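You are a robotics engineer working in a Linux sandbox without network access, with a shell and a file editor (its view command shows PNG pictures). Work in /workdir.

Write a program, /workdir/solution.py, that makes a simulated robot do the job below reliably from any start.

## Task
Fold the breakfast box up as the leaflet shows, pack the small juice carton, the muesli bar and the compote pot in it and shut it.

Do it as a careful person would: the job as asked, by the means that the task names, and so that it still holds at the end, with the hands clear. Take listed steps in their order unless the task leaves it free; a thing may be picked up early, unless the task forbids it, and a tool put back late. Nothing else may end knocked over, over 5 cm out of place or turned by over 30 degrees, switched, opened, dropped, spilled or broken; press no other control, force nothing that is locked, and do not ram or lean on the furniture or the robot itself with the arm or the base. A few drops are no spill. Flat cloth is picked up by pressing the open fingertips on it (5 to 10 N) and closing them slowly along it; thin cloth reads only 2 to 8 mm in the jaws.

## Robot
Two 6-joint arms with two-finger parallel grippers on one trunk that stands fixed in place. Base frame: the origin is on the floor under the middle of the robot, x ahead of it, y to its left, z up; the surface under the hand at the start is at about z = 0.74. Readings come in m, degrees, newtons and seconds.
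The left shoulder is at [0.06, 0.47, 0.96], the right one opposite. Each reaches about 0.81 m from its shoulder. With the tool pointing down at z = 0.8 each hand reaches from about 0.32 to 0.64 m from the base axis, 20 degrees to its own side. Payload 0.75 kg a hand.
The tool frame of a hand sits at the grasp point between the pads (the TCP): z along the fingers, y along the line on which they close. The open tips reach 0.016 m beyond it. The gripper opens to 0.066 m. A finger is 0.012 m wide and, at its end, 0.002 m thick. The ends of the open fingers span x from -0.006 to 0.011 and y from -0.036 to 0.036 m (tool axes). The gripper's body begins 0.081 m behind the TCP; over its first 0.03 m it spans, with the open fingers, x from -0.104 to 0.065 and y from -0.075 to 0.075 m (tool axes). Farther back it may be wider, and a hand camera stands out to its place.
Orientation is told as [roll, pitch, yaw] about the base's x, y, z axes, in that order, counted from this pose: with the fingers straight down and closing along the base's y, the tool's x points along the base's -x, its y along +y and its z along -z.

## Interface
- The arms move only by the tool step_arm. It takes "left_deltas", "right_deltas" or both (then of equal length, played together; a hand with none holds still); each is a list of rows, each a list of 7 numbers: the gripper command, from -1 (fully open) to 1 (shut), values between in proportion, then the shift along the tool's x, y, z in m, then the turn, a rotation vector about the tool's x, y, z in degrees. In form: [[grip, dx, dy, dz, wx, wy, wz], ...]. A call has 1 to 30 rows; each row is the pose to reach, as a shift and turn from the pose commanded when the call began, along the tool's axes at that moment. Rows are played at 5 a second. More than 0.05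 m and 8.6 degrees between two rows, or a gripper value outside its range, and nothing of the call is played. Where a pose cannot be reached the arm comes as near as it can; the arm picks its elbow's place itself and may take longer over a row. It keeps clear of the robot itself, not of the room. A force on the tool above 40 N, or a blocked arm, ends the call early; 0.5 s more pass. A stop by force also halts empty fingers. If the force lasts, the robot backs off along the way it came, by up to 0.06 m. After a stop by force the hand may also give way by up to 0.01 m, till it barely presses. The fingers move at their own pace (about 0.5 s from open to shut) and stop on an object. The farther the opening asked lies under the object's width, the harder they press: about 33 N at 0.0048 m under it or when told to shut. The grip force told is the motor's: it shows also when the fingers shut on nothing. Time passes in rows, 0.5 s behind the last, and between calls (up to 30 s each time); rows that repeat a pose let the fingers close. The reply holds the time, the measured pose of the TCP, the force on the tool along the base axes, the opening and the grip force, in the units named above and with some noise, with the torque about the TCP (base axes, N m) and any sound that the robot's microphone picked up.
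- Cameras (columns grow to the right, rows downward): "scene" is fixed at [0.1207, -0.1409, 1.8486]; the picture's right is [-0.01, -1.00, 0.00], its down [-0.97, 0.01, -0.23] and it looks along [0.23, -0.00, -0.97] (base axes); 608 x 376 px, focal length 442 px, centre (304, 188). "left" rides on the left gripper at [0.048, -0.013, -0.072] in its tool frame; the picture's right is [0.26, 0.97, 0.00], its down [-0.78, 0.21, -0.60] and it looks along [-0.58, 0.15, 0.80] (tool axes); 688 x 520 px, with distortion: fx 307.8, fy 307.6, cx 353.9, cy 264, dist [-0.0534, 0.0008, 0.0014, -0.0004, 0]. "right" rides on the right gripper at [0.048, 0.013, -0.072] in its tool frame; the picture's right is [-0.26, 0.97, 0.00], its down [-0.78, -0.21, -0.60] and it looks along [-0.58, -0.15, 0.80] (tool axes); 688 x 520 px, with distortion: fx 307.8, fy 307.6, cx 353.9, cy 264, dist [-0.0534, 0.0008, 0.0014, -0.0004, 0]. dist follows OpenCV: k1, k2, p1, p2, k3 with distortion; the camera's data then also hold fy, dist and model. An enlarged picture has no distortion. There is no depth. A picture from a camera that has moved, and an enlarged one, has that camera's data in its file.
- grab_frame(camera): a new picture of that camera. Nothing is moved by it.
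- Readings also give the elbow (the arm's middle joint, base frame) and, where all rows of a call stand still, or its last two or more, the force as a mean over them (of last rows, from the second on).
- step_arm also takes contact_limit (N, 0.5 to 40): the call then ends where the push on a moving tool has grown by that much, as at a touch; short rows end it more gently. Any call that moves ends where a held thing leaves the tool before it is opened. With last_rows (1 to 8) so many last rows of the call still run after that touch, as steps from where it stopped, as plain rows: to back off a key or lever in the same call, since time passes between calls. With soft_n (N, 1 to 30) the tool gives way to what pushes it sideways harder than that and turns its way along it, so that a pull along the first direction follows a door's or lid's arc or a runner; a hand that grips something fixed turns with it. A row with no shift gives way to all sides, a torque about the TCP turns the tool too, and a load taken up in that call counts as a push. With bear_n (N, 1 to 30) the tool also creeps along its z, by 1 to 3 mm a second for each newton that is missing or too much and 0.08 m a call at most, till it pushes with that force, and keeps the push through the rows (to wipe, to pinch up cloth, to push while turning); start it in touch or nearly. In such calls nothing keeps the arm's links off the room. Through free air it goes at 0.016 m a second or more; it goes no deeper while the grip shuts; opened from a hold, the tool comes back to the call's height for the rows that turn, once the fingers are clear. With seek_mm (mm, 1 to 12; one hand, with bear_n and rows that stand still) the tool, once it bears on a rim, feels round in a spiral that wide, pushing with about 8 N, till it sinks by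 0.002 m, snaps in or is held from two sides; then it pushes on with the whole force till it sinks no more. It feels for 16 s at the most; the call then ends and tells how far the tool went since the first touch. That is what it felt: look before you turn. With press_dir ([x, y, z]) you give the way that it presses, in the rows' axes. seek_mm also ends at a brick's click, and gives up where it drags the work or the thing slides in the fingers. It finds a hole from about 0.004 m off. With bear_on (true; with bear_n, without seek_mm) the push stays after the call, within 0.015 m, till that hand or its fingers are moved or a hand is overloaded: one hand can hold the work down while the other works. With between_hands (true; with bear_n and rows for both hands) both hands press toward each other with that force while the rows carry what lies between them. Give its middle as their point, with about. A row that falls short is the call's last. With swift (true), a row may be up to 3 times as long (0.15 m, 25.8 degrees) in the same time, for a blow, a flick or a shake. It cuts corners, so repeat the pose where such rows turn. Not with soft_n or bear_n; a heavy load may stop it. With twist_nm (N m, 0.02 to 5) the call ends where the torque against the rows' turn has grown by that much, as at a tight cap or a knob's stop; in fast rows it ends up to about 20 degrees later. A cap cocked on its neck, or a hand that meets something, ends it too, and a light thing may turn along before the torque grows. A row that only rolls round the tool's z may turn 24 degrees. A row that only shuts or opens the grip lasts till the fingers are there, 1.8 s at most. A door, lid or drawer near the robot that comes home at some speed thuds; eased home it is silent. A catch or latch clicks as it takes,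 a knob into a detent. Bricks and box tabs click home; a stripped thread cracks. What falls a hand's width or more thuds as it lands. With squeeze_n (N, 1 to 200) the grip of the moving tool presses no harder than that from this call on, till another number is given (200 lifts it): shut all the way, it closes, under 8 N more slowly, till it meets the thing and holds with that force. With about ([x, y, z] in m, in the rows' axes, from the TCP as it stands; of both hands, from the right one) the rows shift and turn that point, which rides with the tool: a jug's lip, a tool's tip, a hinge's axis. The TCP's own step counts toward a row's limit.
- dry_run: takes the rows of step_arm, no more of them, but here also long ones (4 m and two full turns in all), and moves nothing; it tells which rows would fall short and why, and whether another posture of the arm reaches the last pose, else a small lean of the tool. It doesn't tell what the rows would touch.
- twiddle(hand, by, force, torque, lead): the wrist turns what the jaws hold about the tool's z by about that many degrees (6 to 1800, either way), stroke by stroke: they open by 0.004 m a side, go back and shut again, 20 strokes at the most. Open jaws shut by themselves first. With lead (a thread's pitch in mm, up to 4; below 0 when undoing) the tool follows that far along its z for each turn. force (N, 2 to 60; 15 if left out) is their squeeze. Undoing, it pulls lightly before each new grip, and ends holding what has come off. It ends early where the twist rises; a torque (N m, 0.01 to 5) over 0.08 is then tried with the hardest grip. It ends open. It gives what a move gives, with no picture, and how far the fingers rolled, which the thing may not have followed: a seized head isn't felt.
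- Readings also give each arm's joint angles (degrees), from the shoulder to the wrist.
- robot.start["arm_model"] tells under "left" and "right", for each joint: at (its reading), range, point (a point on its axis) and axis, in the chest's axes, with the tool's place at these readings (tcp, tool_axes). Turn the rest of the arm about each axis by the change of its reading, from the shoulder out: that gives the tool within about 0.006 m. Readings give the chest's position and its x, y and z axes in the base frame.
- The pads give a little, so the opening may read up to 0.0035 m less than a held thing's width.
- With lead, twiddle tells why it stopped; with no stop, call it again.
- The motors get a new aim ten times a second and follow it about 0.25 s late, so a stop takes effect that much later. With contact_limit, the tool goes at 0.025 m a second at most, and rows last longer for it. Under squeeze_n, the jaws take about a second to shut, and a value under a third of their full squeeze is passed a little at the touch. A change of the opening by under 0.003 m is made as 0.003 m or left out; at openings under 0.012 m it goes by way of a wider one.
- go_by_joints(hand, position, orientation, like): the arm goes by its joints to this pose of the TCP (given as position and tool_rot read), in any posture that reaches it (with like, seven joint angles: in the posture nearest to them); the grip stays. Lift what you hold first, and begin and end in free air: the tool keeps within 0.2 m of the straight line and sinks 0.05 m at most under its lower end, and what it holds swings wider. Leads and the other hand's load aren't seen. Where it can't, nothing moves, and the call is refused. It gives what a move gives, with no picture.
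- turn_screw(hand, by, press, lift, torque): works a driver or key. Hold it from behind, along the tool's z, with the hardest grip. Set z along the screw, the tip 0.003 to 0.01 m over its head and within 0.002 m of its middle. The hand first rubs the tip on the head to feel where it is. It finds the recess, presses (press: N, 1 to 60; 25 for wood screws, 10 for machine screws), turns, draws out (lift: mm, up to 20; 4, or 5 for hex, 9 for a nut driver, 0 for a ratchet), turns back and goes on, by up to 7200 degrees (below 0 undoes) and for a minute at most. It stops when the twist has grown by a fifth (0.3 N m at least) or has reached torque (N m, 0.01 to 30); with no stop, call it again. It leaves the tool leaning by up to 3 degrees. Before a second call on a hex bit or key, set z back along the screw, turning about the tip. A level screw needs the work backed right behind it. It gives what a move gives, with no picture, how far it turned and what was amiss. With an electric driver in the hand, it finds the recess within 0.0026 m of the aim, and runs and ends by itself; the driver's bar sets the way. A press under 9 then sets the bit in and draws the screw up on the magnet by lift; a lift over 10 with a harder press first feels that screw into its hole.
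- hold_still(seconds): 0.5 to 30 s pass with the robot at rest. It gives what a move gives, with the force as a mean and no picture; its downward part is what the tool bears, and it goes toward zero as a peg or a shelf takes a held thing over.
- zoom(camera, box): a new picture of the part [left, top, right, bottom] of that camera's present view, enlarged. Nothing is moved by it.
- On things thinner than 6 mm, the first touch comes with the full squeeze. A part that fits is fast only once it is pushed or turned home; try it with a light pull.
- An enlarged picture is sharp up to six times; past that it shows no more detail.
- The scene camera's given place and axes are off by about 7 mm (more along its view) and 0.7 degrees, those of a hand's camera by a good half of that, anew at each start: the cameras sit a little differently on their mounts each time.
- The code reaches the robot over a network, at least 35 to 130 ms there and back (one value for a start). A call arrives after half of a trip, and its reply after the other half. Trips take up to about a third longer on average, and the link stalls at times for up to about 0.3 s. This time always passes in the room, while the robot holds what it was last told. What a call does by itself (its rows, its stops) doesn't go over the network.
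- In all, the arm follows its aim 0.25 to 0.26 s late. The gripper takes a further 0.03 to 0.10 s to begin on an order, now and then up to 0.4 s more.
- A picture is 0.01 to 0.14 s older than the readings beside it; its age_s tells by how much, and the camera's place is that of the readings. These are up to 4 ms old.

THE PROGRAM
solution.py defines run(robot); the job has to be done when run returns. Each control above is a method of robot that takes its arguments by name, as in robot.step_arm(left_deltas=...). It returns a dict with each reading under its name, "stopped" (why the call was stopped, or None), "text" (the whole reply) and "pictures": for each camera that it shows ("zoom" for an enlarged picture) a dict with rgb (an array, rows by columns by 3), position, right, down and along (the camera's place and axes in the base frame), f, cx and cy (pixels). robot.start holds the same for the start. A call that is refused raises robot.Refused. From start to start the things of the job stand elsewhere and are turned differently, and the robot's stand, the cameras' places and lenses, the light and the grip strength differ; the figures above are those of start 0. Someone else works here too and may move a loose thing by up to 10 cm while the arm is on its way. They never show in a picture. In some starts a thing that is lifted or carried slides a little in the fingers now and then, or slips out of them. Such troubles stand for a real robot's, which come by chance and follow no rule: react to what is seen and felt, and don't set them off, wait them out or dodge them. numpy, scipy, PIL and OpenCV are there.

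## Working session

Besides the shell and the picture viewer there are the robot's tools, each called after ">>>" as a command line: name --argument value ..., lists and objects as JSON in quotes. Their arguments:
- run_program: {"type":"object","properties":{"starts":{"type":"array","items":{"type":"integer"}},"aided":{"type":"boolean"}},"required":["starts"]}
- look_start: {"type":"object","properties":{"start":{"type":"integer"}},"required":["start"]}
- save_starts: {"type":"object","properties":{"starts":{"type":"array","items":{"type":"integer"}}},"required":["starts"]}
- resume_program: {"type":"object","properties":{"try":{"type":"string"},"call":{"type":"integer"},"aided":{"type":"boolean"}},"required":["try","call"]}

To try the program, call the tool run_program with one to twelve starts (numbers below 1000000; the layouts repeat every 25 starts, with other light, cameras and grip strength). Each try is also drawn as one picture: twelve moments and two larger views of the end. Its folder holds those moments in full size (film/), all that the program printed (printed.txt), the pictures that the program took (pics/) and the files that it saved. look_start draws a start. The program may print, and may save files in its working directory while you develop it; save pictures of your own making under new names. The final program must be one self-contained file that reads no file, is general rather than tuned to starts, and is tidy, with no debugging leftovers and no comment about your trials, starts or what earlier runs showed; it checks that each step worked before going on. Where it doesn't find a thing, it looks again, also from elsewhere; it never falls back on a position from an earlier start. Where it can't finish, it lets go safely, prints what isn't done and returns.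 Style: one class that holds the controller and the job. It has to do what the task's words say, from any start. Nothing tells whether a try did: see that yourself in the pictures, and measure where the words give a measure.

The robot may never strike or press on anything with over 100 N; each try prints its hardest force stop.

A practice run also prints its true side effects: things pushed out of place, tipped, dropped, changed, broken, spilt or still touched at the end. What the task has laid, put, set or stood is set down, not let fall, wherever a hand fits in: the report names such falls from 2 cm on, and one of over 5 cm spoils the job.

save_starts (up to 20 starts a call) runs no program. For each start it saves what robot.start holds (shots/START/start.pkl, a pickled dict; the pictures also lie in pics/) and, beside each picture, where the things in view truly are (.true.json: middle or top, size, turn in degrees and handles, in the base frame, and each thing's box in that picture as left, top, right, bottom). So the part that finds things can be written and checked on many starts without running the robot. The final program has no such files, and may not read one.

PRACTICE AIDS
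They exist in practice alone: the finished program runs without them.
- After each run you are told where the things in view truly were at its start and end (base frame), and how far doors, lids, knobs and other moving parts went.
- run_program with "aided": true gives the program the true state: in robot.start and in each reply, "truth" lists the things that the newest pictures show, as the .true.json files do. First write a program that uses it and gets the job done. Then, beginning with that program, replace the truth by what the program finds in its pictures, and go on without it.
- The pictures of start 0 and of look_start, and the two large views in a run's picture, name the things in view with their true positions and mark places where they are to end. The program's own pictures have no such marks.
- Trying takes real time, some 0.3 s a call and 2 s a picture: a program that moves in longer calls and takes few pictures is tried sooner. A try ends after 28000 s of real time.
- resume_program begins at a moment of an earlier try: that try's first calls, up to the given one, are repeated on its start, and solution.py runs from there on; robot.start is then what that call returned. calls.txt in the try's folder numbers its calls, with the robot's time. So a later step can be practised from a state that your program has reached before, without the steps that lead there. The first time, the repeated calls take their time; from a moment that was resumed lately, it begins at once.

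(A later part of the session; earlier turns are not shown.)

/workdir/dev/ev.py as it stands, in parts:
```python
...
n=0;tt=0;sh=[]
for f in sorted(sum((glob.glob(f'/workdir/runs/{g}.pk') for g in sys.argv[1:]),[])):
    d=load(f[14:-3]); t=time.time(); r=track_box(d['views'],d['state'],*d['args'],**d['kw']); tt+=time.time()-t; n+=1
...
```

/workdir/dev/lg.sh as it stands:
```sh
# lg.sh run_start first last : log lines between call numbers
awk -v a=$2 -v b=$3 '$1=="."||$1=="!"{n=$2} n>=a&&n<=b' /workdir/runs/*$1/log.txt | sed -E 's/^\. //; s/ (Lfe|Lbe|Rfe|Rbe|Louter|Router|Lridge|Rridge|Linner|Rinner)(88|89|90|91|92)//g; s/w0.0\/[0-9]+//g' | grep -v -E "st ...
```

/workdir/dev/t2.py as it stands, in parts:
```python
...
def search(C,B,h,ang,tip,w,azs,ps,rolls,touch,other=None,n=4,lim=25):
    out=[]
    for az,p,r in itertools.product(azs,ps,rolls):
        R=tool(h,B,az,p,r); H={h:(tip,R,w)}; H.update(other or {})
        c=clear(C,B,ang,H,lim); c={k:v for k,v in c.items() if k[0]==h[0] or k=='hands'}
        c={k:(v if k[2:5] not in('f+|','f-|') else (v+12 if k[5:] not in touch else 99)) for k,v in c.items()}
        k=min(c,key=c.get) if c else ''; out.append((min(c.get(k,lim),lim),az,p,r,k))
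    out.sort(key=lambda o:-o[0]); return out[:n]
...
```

>>> run_program --starts '[0,3,7,12,18,23]' --aided true

```text
start 0: the program ran to its end; ended at 923 s after 559 calls; force stops 0; side effects: tk juice broken; picture: runs/073_start0/film.png
truly, at the start (base frame, m): breakfast box middle [0.292, -0.204, 0.741], turned -116.0 degrees; small juice carton middle [0.383, -0.514, 0.756], turned -114.0 degrees; breakfast box inside top [0.295, -0.206, 0.742], turned -116.0 degrees; muesli bar middle [0.317, 0.365, 0.749], turned -145.0 degrees; compote pot middle [0.611, -0.245, 0.757], turned 164.0 degrees; breakfast box left front ear middle [0.272, -0.05, 0.741], turned to -0.0 degrees (shut 90.0, open 0.0); breakfast box left wall top middle [0.365, -0.055, 0.741], turned to 0.0 degrees (shut 90.0, open 0.0); breakfast box left inner wall middle [0.379, -0.027, 0.741], turned to 0.0 degrees (shut 90.0, open 0.0); breakfast box left outer wall middle [0.351, -0.083, 0.741], turned to 0.0 degrees (shut 90.0, open 0.0); breakfast box front wall middle [0.214, -0.165, 0.741], turned to 0.0 degrees (shut 90.0, open 0.0); breakfast box left back ear middle [0.426, -0.126, 0.741], turned to 0.0 degrees (shut 90.0, open 0.0); breakfast box right lid wing middle [0.397, -0.389, 0.741], turned to 0.0 degrees (shut 90.0, open 0.0); breakfast box right back ear middle [0.312, -0.358, 0.741], turned to 0.0 degrees (shut 90.0, open 0.0); breakfast box right inner wall middle [0.204, -0.381, 0.741], turned to 0.0 degrees (shut 90.0, open 0.0); breakfast box right wall top middle [0.218, -0.353, 0.741], turned to 0.0 degrees (shut 90.0, open 0.0); breakfast box right outer wall middle [0.232, -0.325, 0.741], turned to 0.0 degrees (shut 90.0, open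 0.0)
truly, at the end (base frame, m): breakfast box middle [0.352, -0.025, 0.741], turned -90.0 degrees; breakfast box right wall top middle [0.352, -0.129, 0.799], turned to 95.1 degrees (shut 90.0, open 0.0); breakfast box right front ear middle [0.319, -0.129, 0.768], turned to 89.5 degrees (shut 90.0, open 0.0); breakfast box right lid wing middle [0.347, -0.122, 0.79], turned to 91.4 degrees (shut 90.0, open 0.0); breakfast box right outer wall middle [0.352, -0.131, 0.77], turned to 89.6 degrees (shut 90.0, open 0.0); breakfast box right inner wall middle [0.352, -0.126, 0.77], turned to 85.1 degrees (shut 90.0, open 0.0); breakfast box left wall top middle [0.353, 0.079, 0.799], turned to 88.2 degrees (shut 90.0, open 0.0)
truly, parts that move: breakfast box left front ear turns from 90 (shut) to 0 (open) degrees: -0 at the start, -17 to 163.3 on the way, 89.5 at the end; breakfast box left wall top turns from 90 (shut) to 0 (open) degrees: 0 at the start, 0 to 103.5 on the way, 88.2 at the end; breakfast box left inner wall turns from 90 (shut) to 0 (open) degrees: 0 at the start, 0 to 103.9 on the way, 91.5 at the end; breakfast box left outer wall turns from 90 (shut) to 0 (open) degrees: 0 at the start, 0 to 90.6 on the way, 89.6 at the end; breakfast box front wall turns from 90 (shut) to 0 (open) degrees: 0 at the start, 0 to 148.7 on the way, 89.8 at the end; breakfast box left back ear turns from 90 (shut) to 0 (open) degrees: 0 at the start, -17.5 to 162 on the way, 89.5 at the end; breakfast box right lid wing turns from 90 (shut) to 0 (open) degrees: 0 at the start, 0 to 172 on the way, 91.4 at the end; breakfast box right back ear turns from 90 (shut) to 0 (open) degrees: 0 at the start, -30.3 to 161.4 on the way, 89.5 at the end
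The box is folded, packed and shut.
END shut

start 3: the program ran to its end; ended at 1128 s after 741 calls; force stops 4, the hardest at 77 N; side effects: none; picture: runs/073_start3/film.png
truly, at the start (base frame, m): breakfast box middle [0.294, -0.183, 0.741], turned -82.0 degrees; small juice carton middle [0.502, -0.345, 0.758], turned 143.0 degrees; breakfast box inside top [0.298, -0.183, 0.742], turned -82.0 degrees; muesli bar middle [0.627, 0.169, 0.749], turned 22.0 degrees; compote pot middle [0.626, -0.331, 0.757], turned -154.0 degrees; breakfast box left back ear middle [0.361, -0.043, 0.741], turned to -0.0 degrees (shut 90.0, open 0.0); breakfast box left inner wall middle [0.266, 0.012, 0.741], turned to 0.0 degrees (shut 90.0, open 0.0); breakfast box left wall top middle [0.27, -0.019, 0.741], turned to 0.0 degrees (shut 90.0, open 0.0); breakfast box left outer wall middle [0.275, -0.05, 0.741], turned to 0.0 degrees (shut 90.0, open 0.0); breakfast box left lid wing middle [0.451, -0.04, 0.741], turned to -0.0 degrees (shut 90.0, open 0.0); breakfast box left front ear middle [0.191, -0.068, 0.741], turned to 0.0 degrees (shut 90.0, open 0.0); breakfast box back wall middle [0.381, -0.171, 0.741], turned to -0.0 degrees (shut 90.0, open 0.0); breakfast box right inner wall middle [0.323, -0.378, 0.741], turned to -0.0 degrees (shut 90.0, open 0.0); breakfast box right wall top middle [0.318, -0.348, 0.741], turned to -0.0 degrees (shut 90.0, open 0.0); breakfast box lid middle [0.466, -0.158, 0.741], turned to 0.0 degrees (shut 90.0, open 0.0); breakfast box right back ear middle [0.398, -0.299, 0.741], turned to 0.0 degrees (shut 90.0, open 0.0)
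truly, at the end (base frame, m): breakfast box left wall top middle [0.361, 0.086, 0.799], turned to 88.6 degrees (shut 90.0, open 0.0); breakfast box lid middle [0.366, -0.017, 0.797], turned to 91.1 degrees (shut 90.0, open 0.0); breakfast box left lid wing middle [0.361, 0.078, 0.775], turned to 95.0 degrees (shut 90.0, open 0.0); breakfast box left inner wall middle [0.361, 0.084, 0.771], turned to 91.1 degrees (shut 90.0, open 0.0); breakfast box left outer wall middle [0.361, 0.089, 0.77], turned to 89.6 degrees (shut 90.0, open 0.0); breakfast box back wall middle [0.424, -0.014, 0.77], turned to 91.0 degrees (shut 90.0, open 0.0); breakfast box tuck flap middle [0.31, -0.02, 0.769], turned to 88.5 degrees (shut 90.0, open 0.0); breakfast box front wall middle [0.308, -0.02, 0.77], turned to 89.3 degrees (shut 90.0, open 0.0); breakfast box right wall top middle [0.372, -0.121, 0.799], turned to 94.8 degrees (shut 90.0, open 0.0); breakfast box right lid wing middle [0.37, -0.115, 0.775], turned to 89.0 degrees (shut 90.0, open 0.0); breakfast box right inner wall middle [0.371, -0.118, 0.77], turned to 84.4 degrees (shut 90.0, open 0.0); breakfast box right outer wall middle [0.372, -0.123, 0.77], turned to 89.6 degrees (shut 90.0, open 0.0); leaflet middle [0.793, 0.006, 0.873], turned -96.0 degrees
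truly, parts that move: breakfast box left back ear turns from 90 (shut) to 0 (open) degrees: -0 at the start, -18.3 to 166.1 on the way, 89.5 at the end; breakfast box left inner wall turns from 90 (shut) to 0 (open) degrees: 0 at the start, -0.1 to 104 on the way, 91.1 at the end; breakfast box left wall top turns from 90 (shut) to 0 (open) degrees: 0 at the start, 0 to 103.3 on the way, 88.6 at the end; breakfast box left outer wall turns from 90 (shut) to 0 (open) degrees: 0 at the start, 0 to 90.4 on the way, 89.6 at the end; breakfast box left lid wing turns from 90 (shut) to 0 (open) degrees: -0 at the start, -0 to 172 on the way, 95 at the end; breakfast box left front ear turns from 90 (shut) to 0 (open) degrees: 0 at the start, -16.3 to 165.1 on the way, 89.5 at the end; breakfast box back wall turns from 90 (shut) to 0 (open) degrees: -0 at the start, -0 to 149.6 on the way, 91 at the end; breakfast box right inner wall turns from 90 (shut) to 0 (open) degrees: -0 at the start, -0 to 102.9 on the way, 84.4 at the end
Trouble: stopped in row 1 (left hand): the force on the tool passed its limit at 77 N (the readings are from after the stop); the commanded pose is now the measured one
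Trouble: stopped in row 1 (right hand): the force on the tool passed its limit at 40 N (the readings are from after the stop); the commanded pose is now the measured one
Trouble: stopped in row 1 (right hand): the force on the tool passed its limit at 40 N (the readings are from after the stop); the commanded pose is now the measured one
Trouble: stopped in row 1 (right hand): the force on the tool passed its limit at 40 N (the readings are from after the stop); the commanded pose is now the measured one
Trouble: the right hand would meet the table or the robot
END shut

start 7: the program ran to its end; ended at 1034 s after 643 calls; force stops 0; side effects: none; picture: runs/073_start7/film.png
truly, at the start (base frame, m): breakfast box middle [0.323, -0.032, 0.741], turned -117.0 degrees; small juice carton middle [0.563, -0.274, 0.756], turned 167.0 degrees; breakfast box inside top [0.327, -0.033, 0.742], turned -117.0 degrees; muesli bar middle [0.463, 0.267, 0.749], turned -42.0 degrees; compote pot middle [0.67, -0.429, 0.757], turned -180.0 degrees; breakfast box right lid wing middle [0.424, -0.219, 0.741], turned to 0.0 degrees (shut 90.0, open 0.0); breakfast box right back ear middle [0.34, -0.186, 0.741], turned to 0.0 degrees (shut 90.0, open 0.0); breakfast box left outer wall middle [0.385, 0.088, 0.741], turned to 0.0 degrees (shut 90.0, open 0.0); breakfast box left front ear middle [0.306, 0.123, 0.741], turned to -0.0 degrees (shut 90.0, open 0.0); breakfast box left wall top middle [0.4, 0.116, 0.741], turned to 0.0 degrees (shut 90.0, open 0.0); breakfast box left inner wall middle [0.414, 0.143, 0.741], turned to 0.0 degrees (shut 90.0, open 0.0); breakfast box left back ear middle [0.459, 0.043, 0.741], turned to 0.0 degrees (shut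 90.0, open 0.0); breakfast box front wall middle [0.246, 0.009, 0.741], turned to 0.0 degrees (shut 90.0, open 0.0); breakfast box right inner wall middle [0.232, -0.207, 0.741], turned to 0.0 degrees (shut 90.0, open 0.0); breakfast box right wall top middle [0.246, -0.179, 0.741], turned to 0.0 degrees (shut 90.0, open 0.0); breakfast box right outer wall middle [0.261, -0.151, 0.741], turned to 0.0 degrees (shut 90.0, open 0.0)
truly, at the end (base frame, m): breakfast box right wall top middle [0.363, -0.116, 0.799], turned to 95.2 degrees (shut 90.0, open 0.0); breakfast box right outer wall middle [0.364, -0.118, 0.77], turned to 89.6 degrees (shut 90.0, open 0.0); breakfast box left wall top middle [0.357, 0.091, 0.799], turned to 88.1 degrees (shut 90.0, open 0.0); breakfast box right inner wall middle [0.363, -0.113, 0.77], turned to 84.1 degrees (shut 90.0, open 0.0); breakfast box right lid wing middle [0.362, -0.109, 0.775], turned to 92.2 degrees (shut 90.0, open 0.0); breakfast box left outer wall middle [0.356, 0.093, 0.77], turned to 89.5 degrees (shut 90.0, open 0.0); breakfast box left inner wall middle [0.357, 0.088, 0.771], turned to 91.4 degrees (shut 90.0, open 0.0); breakfast box left lid wing middle [0.355, 0.084, 0.775], turned to 92.6 degrees (shut 90.0, open 0.0)
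truly, parts that move: breakfast box right lid wing turns from 90 (shut) to 0 (open) degrees: 0 at the start, 0 to 172 on the way, 92.2 at the end; breakfast box right back ear turns from 90 (shut) to 0 (open) degrees: 0 at the start, -29 to 165 on the way, 89.5 at the end; breakfast box left outer wall turns from 90 (shut) to 0 (open) degrees: 0 at the start, 0 to 90.9 on the way, 89.5 at the end; breakfast box left front ear turns from 90 (shut) to 0 (open) degrees: -0 at the start, -16.1 to 157.5 on the way, 89.5 at the end; breakfast box left wall top turns from 90 (shut) to 0 (open) degrees: 0 at the start, 0 to 100.5 on the way, 88.1 at the end; breakfast box left inner wall turns from 90 (shut) to 0 (open) degrees: 0 at the start, 0 to 104.2 on the way, 91.4 at the end; breakfast box left back ear turns from 90 (shut) to 0 (open) degrees: 0 at the start, -17.8 to 159.1 on the way, 89.5 at the end; breakfast box front wall turns from 90 (shut) to 0 (open) degrees: 0 at the start, 0 to 148 on the way, 89.1 at the end
Trouble: the box does not look as it should
The box is folded, packed and shut.
END shut

start 12: the program ran to its end; ended at 1064 s after 655 calls; force stops 0; side effects: none; picture: runs/073_start12/film.png
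truly, at the start (base frame, m): breakfast box middle [0.276, -0.142, 0.741], turned -125.0 degrees; small juice carton middle [0.281, -0.406, 0.756], turned 172.0 degrees; breakfast box inside top [0.279, -0.145, 0.742], turned -125.0 degrees; muesli bar middle [0.434, 0.272, 0.749], turned -119.0 degrees; compote pot middle [0.42, -0.362, 0.759], turned 168.0 degrees; breakfast box left front ear middle [0.281, 0.013, 0.741], turned to -0.0 degrees (shut 90.0, open 0.0); breakfast box left outer wall middle [0.354, -0.032, 0.741], turned to -0.0 degrees (shut 90.0, open 0.0); breakfast box left wall top middle [0.372, -0.007, 0.741], turned to -0.0 degrees (shut 90.0, open 0.0); breakfast box left inner wall middle [0.39, 0.018, 0.741], turned to -0.0 degrees (shut 90.0, open 0.0); breakfast box front wall middle [0.205, -0.092, 0.741], turned to 0.0 degrees (shut 90.0, open 0.0); breakfast box left back ear middle [0.421, -0.087, 0.741], turned to 0.0 degrees (shut 90.0, open 0.0); breakfast box back wall middle [0.347, -0.193, 0.741], turned to 0.0 degrees (shut 90.0, open 0.0); breakfast box right lid wing middle [0.35, -0.342, 0.741], turned to 0.0 degrees (shut 90.0, open 0.0); breakfast box right back ear middle [0.271, -0.298, 0.741], turned to 0.0 degrees (shut 90.0, open 0.0); breakfast box right inner wall middle [0.162, -0.303, 0.741], turned to -0.0 degrees (shut 90.0, open 0.0); breakfast box right wall top middle [0.179, -0.278, 0.741], turned to -0.0 degrees (shut 90.0, open 0.0)
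truly, at the end (base frame, m): breakfast box middle [0.398, 0.001, 0.741], turned -60.0 degrees; small juice carton middle [0.359, 0.01, 0.758], turned 121.0 degrees; muesli bar middle [0.41, 0.042, 0.751], turned -60.0 degrees; compote pot middle [0.431, -0.04, 0.759], turned 94.0 degrees; breakfast box lid middle [0.406, 0.006, 0.831], turned to 55.1 degrees (shut 90.0, open 0.0); breakfast box left wall top middle [0.346, 0.09, 0.799], turned to 89.5 degrees (shut 90.0, open 0.0); breakfast box tuck flap middle [0.343, -0.032, 0.857], turned to 46.1 degrees (shut 90.0, open 0.0); breakfast box left inner wall middle [0.347, 0.088, 0.77], turned to 90.1 degrees (shut 90.0, open 0.0); breakfast box left outer wall middle [0.344, 0.092, 0.77], turned to 89.6 degrees (shut 90.0, open 0.0); breakfast box back wall middle [0.448, 0.03, 0.77], turned to 91.3 degrees (shut 90.0, open 0.0); breakfast box front wall middle [0.348, -0.029, 0.77], turned to 90.9 degrees (shut 90.0, open 0.0); breakfast box right lid wing middle [0.444, -0.085, 0.814], turned to 91.1 degrees (shut 90.0, open 0.0); breakfast box right wall top middle [0.451, -0.089, 0.799], turned to 95.3 degrees (shut 90.0, open 0.0); breakfast box right inner wall middle [0.45, -0.086, 0.77], turned to 84.8 degrees (shut 90.0, open 0.0); breakfast box right outer wall middle [0.452, -0.091, 0.77], turned to 89.6 degrees (shut 90.0, open 0.0); breakfast box right front ear middle [0.423, -0.105, 0.768], turned to 89.5 degrees (shut 90.0, open 0.0)
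truly, parts that move: breakfast box left front ear turns from 90 (shut) to 0 (open) degrees: -0 at the start, -17.7 to 159.9 on the way, 89.5 at the end; breakfast box left outer wall turns from 90 (shut) to 0 (open) degrees: -0 at the start, -0 to 90.8 on the way, 89.6 at the end; breakfast box left wall top turns from 90 (shut) to 0 (open) degrees: -0 at the start, -0 to 102.9 on the way, 89.5 at the end; breakfast box left inner wall turns from 90 (shut) to 0 (open) degrees: -0 at the start, -0.2 to 104.8 on the way, 90.1 at the end; breakfast box front wall turns from 90 (shut) to 0 (open) degrees: 0 at the start, 0 to 149.4 on the way, 90.9 at the end; breakfast box left back ear turns from 90 (shut) to 0 (open) degrees: 0 at the start, -17.1 to 162.1 on the way, 89.5 at the end; breakfast box back wall turns from 90 (shut) to 0 (open) degrees: 0 at the start, 0 to 148.7 on the way, 91.3 at the end; breakfast box right lid wing turns from 90 (shut) to 0 (open) degrees: 0 at the start, 0 to 172 on the way, 91.1 at the end
Trouble: a pose is beyond the right arm's joints
END shut

start 18: the program ran to its end; ended at 1030 s after 669 calls; force stops 1, the hardest at 40 N; side effects: none; picture: runs/073_start18/film.png
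truly, at the start (base frame, m): breakfast box middle [0.323, -0.047, 0.741], turned -84.0 degrees; small juice carton middle [0.453, -0.272, 0.756], turned -70.0 degrees; breakfast box inside top [0.327, -0.047, 0.742], turned -84.0 degrees; muesli bar middle [0.536, 0.3, 0.749], turned 127.0 degrees; compote pot middle [0.561, -0.174, 0.759], turned 177.0 degrees; breakfast box left wall top middle [0.305, 0.118, 0.741], turned to -0.0 degrees (shut 90.0, open 0.0); breakfast box left inner wall middle [0.301, 0.149, 0.741], turned to -0.0 degrees (shut 90.0, open 0.0); breakfast box left outer wall middle [0.308, 0.087, 0.741], turned to -0.0 degrees (shut 90.0, open 0.0); breakfast box left back ear middle [0.394, 0.09, 0.741], turned to -0.0 degrees (shut 90.0, open 0.0); breakfast box left front ear middle [0.223, 0.072, 0.741], turned to -0.0 degrees (shut 90.0, open 0.0); breakfast box left lid wing middle [0.485, 0.09, 0.741], turned to 0.0 degrees (shut 90.0, open 0.0); breakfast box back wall middle [0.41, -0.038, 0.741], turned to -0.0 degrees (shut 90.0, open 0.0); breakfast box right outer wall middle [0.338, -0.182, 0.741], turned to -0.0 degrees (shut 90.0, open 0.0); breakfast box right wall top middle [0.341, -0.213, 0.741], turned to -0.0 degrees (shut 90.0, open 0.0); breakfast box right front ear middle [0.252, -0.185, 0.741], turned to -0.0 degrees (shut 90.0, open 0.0); breakfast box front wall middle [0.236, -0.057, 0.741], turned to 0.0 degrees (shut 90.0, open 0.0)
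truly, at the end (base frame, m): breakfast box middle [0.362, -0.017, 0.741], turned -87.0 degrees; breakfast box right wall top middle [0.368, -0.12, 0.799], turned to 92.2 degrees (shut 90.0, open 0.0); breakfast box right front ear middle [0.335, -0.122, 0.769], turned to 89.5 degrees (shut 90.0, open 0.0); breakfast box right outer wall middle [0.368, -0.123, 0.77], turned to 89.6 degrees (shut 90.0, open 0.0); breakfast box right inner wall middle [0.368, -0.118, 0.77], turned to 87.7 degrees (shut 90.0, open 0.0); breakfast box right lid wing middle [0.366, -0.113, 0.775], turned to 94.1 degrees (shut 90.0, open 0.0); breakfast box left wall top middle [0.357, 0.087, 0.799], turned to 88.1 degrees (shut 90.0, open 0.0); breakfast box left outer wall middle [0.356, 0.089, 0.77], turned to 89.6 degrees (shut 90.0, open 0.0)
truly, parts that move: breakfast box left wall top turns from 90 (shut) to 0 (open) degrees: -0 at the start, -0 to 103.5 on the way, 88.1 at the end; breakfast box left inner wall turns from 90 (shut) to 0 (open) degrees: -0 at the start, -0 to 106 on the way, 91.6 at the end; breakfast box left outer wall turns from 90 (shut) to 0 (open) degrees: -0 at the start, -0 to 90.9 on the way, 89.6 at the end; breakfast box left back ear turns from 90 (shut) to 0 (open) degrees: -0 at the start, -18.1 to 162.7 on the way, 89.5 at the end; breakfast box left front ear turns from 90 (shut) to 0 (open) degrees: -0 at the start, -17.5 to 161.7 on the way, 89.5 at the end; breakfast box left lid wing turns from 90 (shut) to 0 (open) degrees: 0 at the start, 0 to 172 on the way, 94.2 at the end; breakfast box back wall turns from 90 (shut) to 0 (open) degrees: -0 at the start, -0 to 148.9 on the way, 91.3 at the end; breakfast box right outer wall turns from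 90 (shut) to 0 (open) degrees: -0 at the start, -0 to 90.6 on the way, 89.6 at the end
Trouble: stopped in row 1 (right hand): the force on the tool passed its limit at 40 N (the readings are from after the stop); the commanded pose is now the measured one
Trouble: the right hand would meet the table or the robot
The box is folded, packed and shut.
END shut

start 23: the program ran to its end; ended at 1009 s after 598 calls; force stops 0; side effects: none; picture: runs/073_start23/film.png
truly, at the start (base frame, m): breakfast box middle [0.289, -0.022, 0.741], turned -90.0 degrees; small juice carton middle [0.425, -0.41, 0.756], turned -33.0 degrees; breakfast box inside top [0.293, -0.022, 0.742], turned -90.0 degrees; muesli bar middle [0.421, 0.18, 0.749], turned 179.0 degrees; compote pot middle [0.422, -0.3, 0.757], turned 109.0 degrees; breakfast box left back ear middle [0.375, 0.107, 0.741], turned to 0.0 degrees (shut 90.0, open 0.0); breakfast box left outer wall middle [0.289, 0.113, 0.741], turned to 0.0 degrees (shut 90.0, open 0.0); breakfast box left wall top middle [0.29, 0.145, 0.741], turned to 0.0 degrees (shut 90.0, open 0.0); breakfast box back wall middle [0.376, -0.022, 0.741], turned to -0.0 degrees (shut 90.0, open 0.0); breakfast box left inner wall middle [0.29, 0.175, 0.741], turned to 0.0 degrees (shut 90.0, open 0.0); breakfast box left lid wing middle [0.465, 0.096, 0.741], turned to 0.0 degrees (shut 90.0, open 0.0); breakfast box left front ear middle [0.203, 0.108, 0.741], turned to -0.0 degrees (shut 90.0, open 0.0); breakfast box lid middle [0.462, -0.023, 0.741], turned to -0.0 degrees (shut 90.0, open 0.0); breakfast box front wall middle [0.201, -0.021, 0.741], turned to 0.0 degrees (shut 90.0, open 0.0); breakfast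 box tuck flap middle [0.546, -0.023, 0.741], turned to -0.0 degrees (shut 90.0, open 0.0); breakfast box right back ear middle [0.374, -0.152, 0.741], turned to 0.0 degrees (shut 90.0, open 0.0)
truly, at the end (base frame, m): breakfast box middle [0.383, -0.012, 0.741], turned -69.0 degrees; breakfast box right front ear middle [0.391, -0.12, 0.768], turned to 89.5 degrees (shut 90.0, open 0.0); breakfast box right wall top middle [0.421, -0.109, 0.799], turned to 89.8 degrees (shut 90.0, open 0.0); breakfast box left wall top middle [0.346, 0.085, 0.799], turned to 89.3 degrees (shut 90.0, open 0.0); breakfast box right outer wall middle [0.422, -0.111, 0.77], turned to 89.5 degrees (shut 90.0, open 0.0); breakfast box right inner wall middle [0.42, -0.106, 0.77], turned to 89.5 degrees (shut 90.0, open 0.0); breakfast box right lid wing middle [0.418, -0.103, 0.775], turned to 90.8 degrees (shut 90.0, open 0.0); breakfast box left outer wall middle [0.345, 0.087, 0.77], turned to 89.5 degrees (shut 90.0, open 0.0)
truly, parts that move: breakfast box left back ear turns from 90 (shut) to 0 (open) degrees: 0 at the start, -18.3 to 163 on the way, 89.5 at the end; breakfast box left outer wall turns from 90 (shut) to 0 (open) degrees: 0 at the start, 0 to 90.8 on the way, 89.5 at the end; breakfast box left wall top turns from 90 (shut) to 0 (open) degrees: 0 at the start, 0 to 102.7 on the way, 89.3 at the end; breakfast box back wall turns from 90 (shut) to 0 (open) degrees: -0 at the start, -0 to 148.8 on the way, 90.6 at the end; breakfast box left inner wall turns from 90 (shut) to 0 (open) degrees: 0 at the start, 0 to 103.7 on the way, 90.2 at the end; breakfast box left lid wing turns from 90 (shut) to 0 (open) degrees: 0 at the start, 0 to 172 on the way,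 90.7 at the end; breakfast box left front ear turns from 90 (shut) to 0 (open) degrees: -0 at the start, -17 to 164.7 on the way, 89.5 at the end; breakfast box lid turns from 90 (shut) to 0 (open) degrees: -0 at the start, -64.1 to 91.5 on the way, 91.5 at the end
The box is folded, packed and shut.
END shut
```

```bash
cd /workdir; cat > dev/sm.py <<'E'
"""sm.py glob : compact summary of runs"""
import sys,glob,re
for d in sorted(sum((glob.glob(f'/workdir/runs/{g}') for g in sys.argv[1:]),[])):
    print('==',d[14:]); step=''; shown=True; big=[]
    for l in open(d+'/log.txt'):
        l=re.sub(r' (Lfe|Lbe|Rfe|Rbe|Louter|Router|front|back)(88|89|90|91|92)\b| [LR](ridge|inner)[89]\d\b','',l.rstrip())
        if l[0]=='#':
            step=re.sub(r' t \d+','',l); shown=False
            if 'try 0' not in l: print(step); shown=True
            continue
        f=[sum(int(x)**2 for x in m.split(','))**.5 for m in re.findall(r'F\(([-\d,]+)\)',l)]
        if f and max(f)>30: big.append(f'{l.split()[1]}:{l.split()[2]}={max(f):.0f}')
        m=re.search(r'share ([\d.]+) u([\d.]+)',l)
        if l[0] in 'XE' or 'BAD' in l or 'STOP' in l or (l[0]=='!' and 'click' not in l and 'stopped in' not in l) or (l[0]=='D' and int(l.split(',')[1])<-1) or (m and float(m[1])<0.33):
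            if not shown: print(step); shown=True
            print('  ',l[:150])
    print('   big',*big)
E
python dev/sm.py '073*'
```

```text
== 073_start0
#3 align_blank  try 1 call 111
#4 fold_wall back try 0 call 130
   O 15 (390,6,-91) back85 tuck-5 Lbe-6 Rbe3 share 0.52 u0.8 err (-1,0,1) BAD Lbe+6 ?back
#5 fold_wall front try 0 call 174
   O 17 (383,5,-90) front145 back83 tuck-5 Lbe-3 Rfe-23 share 0.48 u0.3 err (-4,1,1) BAD x-4
   O 18 (369,6,-90) back81 tuck-5 Lfe-5 Lbe-6 Rfe4 share 0.50 u0.9 err (-1,0,0) BAD Lfe+6 ?front
#14 bend_tuck  try 0 call 342
   O 32 (346,-18,-94) lid-30 tuck63 Rfe87 Rbe87 share 0.33 u0.5 err (0,5,1) BAD y+5
#21 shut  try 0 call 518
   END 22 shut  (352,-25,-90) lid88 tuck87 Lwing93 Rwing91 t 923 real 2344
   big 105:align_blank:19=33 124:align_blank:19=31 550:shut:29=37
== 073_start12
#3 align_blank  try 1 call 140
#4 fold_wall back try 0 call 159
   O 20 (387,8,-91) back145 tuck-4 Lbe-7 Rbe-22 share 0.40 u0.3 err (2,-1,0) BAD Lbe+9
   O 21 (401,9,-91) back86 tuck-6 Lbe-5 Rbe4 share 0.49 u0.8 err (2,-2,1) BAD Lbe+6 ?back
#5 fold_wall front try 0 call 203
   O 22 (402,7,-90) back85 tuck-8 Lbe-5 Rfe15 Rbe4 share 0.51 u1.1 err (1,-1,0) BAD Lbe+6
   O 23 (392,4,-90) front145 back84 lid3 tuck-8 Lfe-9 Lbe-5 Rfe-23 Rbe3 share 0.45 u0.3 err (0,-2,1) BAD Lfe+10
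#14 bend_tuck  try 0 call 377
   O 38 (343,-12,-94) lid-30 tuck56 Rfe86 share 0.28 u0.6 err (4,3,0) BAD x+4 lid-7
   O 39 (343,-12,-94) lid-30 tuck56 Rfe86 share 0.28 u0.6 err (4,3,0) BAD x+4 lid-6
   O 40 (343,-12,-94) lid-29 tuck56 Rfe86 share 0.26 u0.6 err (4,2,0) BAD x+4 lid-6 tuck+15
   O 41 (343,-12,-94) lid-29 tuck56 Rfe86 Rbe87 share 0.30 u1.4 err (6,2,-1) BAD x+6 lid-11 tuck+20
#21 shut  try 1 call 600
#21 shut  try 2 call 632
   X RuntimeError a pose is beyond the right arm's joints ['shut:1639', 'travel:865', 'detour:846']
   END 22 shut  (398,1,-60) lid55 tuck46 Lwing95 Rfe85 Rbe83 Rwing91 t 1064 real 2678
   big 153:align_blank:19=37 243:fold_wall:38=36
== 073_start18
#3 align_blank  try 1 call 152
#6 fold_ear left back try 0 call 262
   O 27 (389,2,-89) back65 Lfe-6 Rfe3 Rbe3 Rwing3 share 0.50 u1.3 err (1,1,0) BAD Lfe+7 ?Lbe
#13 fold_side right try 0 call 356
   O 35 (394,1,-89) Rbe85 Router96 share 0.29 u0.9 err (0,-7,-1) BAD y-7 ?Router
   O 36 (394,1,-89) Rbe85 Router61 share 0.16 u1.3 err (-4,-127,3) BAD x-4 y-127 yaw+3 back-7 ?Router
   O 37 (394,1,-89) Rbe85 Router44 share 0.14 u6.0 err (6,-124,4) BAD x+6 y-124 yaw+4 back+14 ?Router
   O 38 (394,1,-89) Rbe85 share 0.33 u1.3 err (1,-6,0) BAD y-6 Router+12
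#14 bend_tuck  try 0 call 393
   O 39 (394,0,-89) share 0.40 u0.6 err (0,-1,-1) BAD Router+9
   O 40 (357,-19,-89) share 0.42 u0.4 err (1,0,0) BAD Router+8
   O 42 (346,-17,-92) lid-30 tuck63 Rbe85 share 0.36 u0.8 err (0,4,0) BAD y+4
#21 shut  try 0 call 567
   O 61 (357,-17,-89) lid-36 tuck62 Lwing94 Rbe84 Rwing94 share 0.44 u0.7 err (0,1,0) BAD Louter+7 ?lid ?tuck
   O 62 (357,-17,-89) lid39 tuck63 Lwing94 Rfe86 Rbe84 Rwing94 share 0.47 u0.8 err (1,1,0) BAD Louter+7
   . 598 shut:29STOP L(-7,13,74)e(0,0,0)F(-2,-2,2)w0.0/11 R(10,-34,84)e(0,0,0)F(3,-2,2)w0.0/0 lid79
   X RuntimeError stopped in row 1 (right hand): the force on the tool passed its limit at 40 N (the readings are from ['shut:1648', 'press:817', 'move:8
#21 shut  try 1 call 608
   O 64 (359,-18,-86) lid78 tuck98 Lwing94 Rfe86 Rbe84 Rwing94 share 0.42 u0.9 err (2,5,0) BAD y+5 tuck-8 Louter+7
   O 65 (359,-18,-86) lid78 tuck98 Lwing94 Rfe86 Rbe85 Rwing94 share 0.37 u0.9 err (3,5,0) BAD y+5 tuck-13 Louter+7
   O 66 (359,-18,-86) lid78 tuck98 Lwing94 Rfe86 Rwing94 share 0.43 u0.9 err (3,5,0) BAD y+5 tuck-14 Louter+7
   X RuntimeError the right hand would meet the table or the robot ['shut:1639', 'travel:865', 'detour:846']
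#21 shut  try 2 call 632
   O 67 (359,-18,-86) lid78 tuck98 Lwing94 Rfe86 Rwing94 share 0.50 u0.8 err (1,-1,0) BAD tuck-11 Louter+7
   O 68 (359,-18,-86) lid78 tuck98 Lwing94 Rbe85 Rwing94 share 0.47 u0.8 err (1,0,0) BAD tuck-11 Louter+7
   O 69 (359,-18,-86) lid78 tuck98 Lwing94 Rwing94 share 0.43 u0.7 err (1,0,0) BAD tuck-8 Louter+7
   O 70 (359,-18,-86) lid91 tuck89 Lwing94 Rfe86 Rwing94 share 0.34 u5.9 err (0,0,0) BAD tuck+15
   O 72 (359,-18,-86) lid91 tuck89 Lwing94 Rbe84 Rwing94 share 0.36 u6.0 err (0,0,0) BAD tuck+21 Louter+6
   END 22 shut  (362,-17,-87) lid91 tuck89 Lwing94 Rbe84 Rwing94 t 1030 real 2598
   big 145:align_blank:19=30 163:align_blank:19=33 164:align_blank:19=40
== 073_start23
#4 fold_wall back try 0 call 142
   O 22 (385,5,-90) back145 tuck3 Lbe-7 Rbe-22 share 0.41 u0.3 err (1,-2,0) BAD Lbe+8
#5 fold_wall front try 0 call 187
   O 25 (393,4,-91) front145 back84 tuck3 Lfe-10 Lbe-6 Rfe-23 Rbe3 share 0.38 u0.3 err (-1,-1,2) BAD Lfe+12
   O 26 (380,9,-90) back81 tuck3 Lfe-5 Lbe-6 Rfe4 Rbe3 share 0.48 u0.8 err (1,-1,0) BAD Lfe+6 ?front
#6 fold_ear left back try 0 call 234
   O 27 (388,3,-90) back82 Lfe-5 Lbe-4 Rfe4 share 0.48 u0.3 err (1,-2,0) BAD Lfe+7
   O 28 (388,2,-90) back64 Lfe-5 Rfe4 Rwing3 share 0.48 u1.4 err (2,0,0) BAD Lfe+6 ?Lbe
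#13 fold_side right try 0 call 323
   O 36 (395,4,-90) share 0.30 u0.7 err (4,-4,-2) BAD x+4 y-4 ?Router
   O 37 (395,4,-90) Router76 share 0.14 u1.5 err (8,-123,7) BAD x+8 y-123 yaw+7 ?Router
   O 38 (395,4,-90) Router64 share 0.18 u1.2 err (-1,-125,-4) BAD y-125 yaw-4 ?Router
#14 bend_tuck  try 0 call 360
   O 43 (350,-17,-93) lid-31 tuck63 Router87 share 0.31 u1.3 err (1,5,1) BAD y+5
   O 44 (350,-17,-93) lid-31 tuck63 Router87 share 0.33 u1.5 err (1,5,1) BAD y+5
#21 shut  try 1 call 567
   END 22 shut  (383,-12,-69) lid92 tuck85 Lfe95 Lwing91 Rwing91 t 1009 real 2523
   big
== 073_start3
#2 clear_goods  try 0 call 63
   . 136 let_go:2STOP L(-594,130,5)e(0,0,0)F(-1,-2,1)w44/0 R(319,113,116)e(0,0,0)F(0,0,0)w66/0
   X RuntimeError stopped in row 1 (left hand): the force on the tool passed its limit at 77 N (the readings are from  ['clear_goods:1162', 'park:1149', 
#2 clear_goods  try 1 call 146
#3 align_blank  try 1 call 188
#4 fold_wall back try 0 call 206
   . 211 pry_ear:8STOP L(-249,1,136)e(0,0,0)F(0,-1,0)w0.0/25 R(131,79,-1)e(0,0,0)F(2,-4,1)w65/0
   X RuntimeError stopped in row 1 (right hand): the force on the tool passed its limit at 40 N (the readings are from ['fold_wall:1313', 'pry_ear:1267',
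#4 fold_wall back try 1 call 221
   O 26 (389,5,-90) back145 Lbe-6 Rbe-22 share 0.31 u0.4 err (-2,-2,0) BAD Lbe+8
   O 27 (389,5,-90) back145 Lbe-6 Rbe-22 share 0.31 u0.4 err (-1,-2,0) BAD Lbe+8
   O 28 (388,5,-90) back145 Lbe-10 Rbe-23 share 0.30 u0.4 err (0,-1,0) BAD Lbe+11
   O 29 (388,5,-90) back145 Lbe-10 Rbe-23 share 0.38 u0.4 err (-1,-2,0) BAD Lbe+11
   O 30 (404,6,-91) back87 Lbe-6 share 0.53 u1.0 err (-2,0,0) BAD Lbe+8 ?back
#5 fold_wall front try 0 call 278
   . 282 pry_ear:8STOP L(-251,-5,133)e(0,0,0)F(0,-4,0)w0.0/26 R(131,-85,0)e(0,0,0)F(1,-1,2)w66/0 front-0
   X RuntimeError stopped in row 1 (right hand): the force on the tool passed its limit at 40 N (the readings are from ['fold_wall:1313', 'pry_ear:1267',
#5 fold_wall front try 1 call 292
   O 31 (404,6,-91) back87 Lbe-6 share 0.52 u1.2 err (-2,-1,0) BAD Lbe+7 ?front
   O 32 (404,9,-90) back86 Lbe-6 Rfe16 share 0.51 u1.4 err (-2,0,0) BAD Lbe+7
   O 33 (401,4,-92) front145 back84 Lfe-10 Rfe-23 share 0.46 u0.4 err (-8,0,2) BAD x-8 Lfe+12
   O 34 (383,8,-90) back83 Lfe-4 Lbe-6 Rfe3 share 0.49 u0.9 err (-3,-1,0) BAD Lbe+6 ?front
#20 square_wings  try 0 call 607
   O 65 (354,-19,-94) lid-35 tuck66 Lwing95 Rwing89 share 0.45 u1.8 err (-4,-2,0) BAD x-4 ?lid
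#21 shut  try 0 call 623
   . 666 shut:29STOP L(-10,20,75)e(0,0,0)F(-4,-4,2)w0.0/8 R(9,-36,85)e(0,0,0)F(-1,-1,0)w0.0/0
   X RuntimeError stopped in row 1 (right hand): the force on the tool passed its limit at 40 N (the readings are from ['shut:1648', 'press:817', 'move:8
#21 shut  try 1 call 676
   O 76 (369,-12,-86) lid91 tuck88 Lwing95 Rfe84 Rwing89 share 0.52 u1.0 err (-1,-5,0) BAD y-5 tuck-10
#21 shut  try 2 call 715
   O 77 (369,-12,-86) lid91 tuck88 Lwing95 Rfe84 Rwing89 share 0.50 u5.9 err (-1,-3,0) BAD tuck-10
   O 78 (369,-12,-86) lid91 tuck88 Lwing95 Rfe84 Rwing89 share 0.50 u5.9 err (-1,-3,0) BAD tuck-10
   O 79 (369,-12,-86) lid91 tuck88 Lwing95 Rfe84 Rwing89 share 0.41 u5.9 err (-1,-2,-1) BAD tuck+20
   O 81 (369,-12,-86) lid91 tuck88 Lwing95 Rfe84 Rwing89 share 0.35 u0.5 err (-2,-2,-1) BAD lid-9
   X RuntimeError the right hand would meet the table or the robot ['shut:1639', 'travel:865', 'detour:846']
   END 22 shut  (366,-17,-87) lid91 tuck88 Lwing95 Rfe84 Rwing89 t 1128 real 2792
   big 199:align_blank:19=30 200:align_blank:19=36
== 073_start7
#4 fold_wall back try 0 call 172
   O 21 (334,-4,-93) back3 lid-4 Lwing-3 Rbe15 share 0.49 u4.4 err (0,0,1) BAD Rbe-17
#13 fold_side right try 0 call 354
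   O 37 (393,1,-89) share 0.23 u0.7 err (6,-3,-4) BAD x+6 yaw-4 ?Router
   O 38 (393,1,-89) share 0.15 u1.6 err (7,-133,3) BAD x+7 y-133 yaw+3 back+13 ?Router
   O 39 (393,1,-89) Router80 share 0.16 u1.3 err (-2,-128,-10) BAD y-128 yaw-10 ?Router
#14 bend_tuck  try 0 call 386
   O 44 (343,-17,-95) lid-28 tuck58 share 0.26 u1.1 err (3,11,0) BAD y+11 lid-16 tuck+9
   O 45 (343,-17,-95) lid-28 tuck58 share 0.25 u1.0 err (2,12,-1) BAD y+12 lid-19 tuck+12
   O 46 (343,-17,-95) lid-28 tuck58 share 0.18 u1.1 err (5,12,3) BAD x+5 y+12 yaw+3 lid-11 tuck+11
   O 47 (343,-17,-94) lid-27 tuck58 share 0.27 u2.3 err (5,9,0) BAD x+5 y+9 lid-8 tuck-54
   X RuntimeError the box does not look as it should ['bend_tuck:1537', 'observe:1070']
#14 bend_tuck  try 1 call 442
   O 48 (358,-16,-90) lid-29 tuck57 share 0.28 u0.6 err (1,1,1) BAD lid-7
   O 49 (358,-16,-90) lid-29 tuck57 share 0.27 u0.6 err (-1,0,2) BAD lid-7
   D left observe clear (-3,-3,79)
#21 shut  try 0 call 606
   O 76 (361,-8,-88) lid91 tuck89 Lwing93 Rwing92 share 0.45 u5.5 err (0,1,1) BAD tuck+11
   END 22 shut  (360,-12,-88) lid91 tuck89 Lwing93 Rwing92 t 1034 real 2633
   big 166:align_blank:19=30
```

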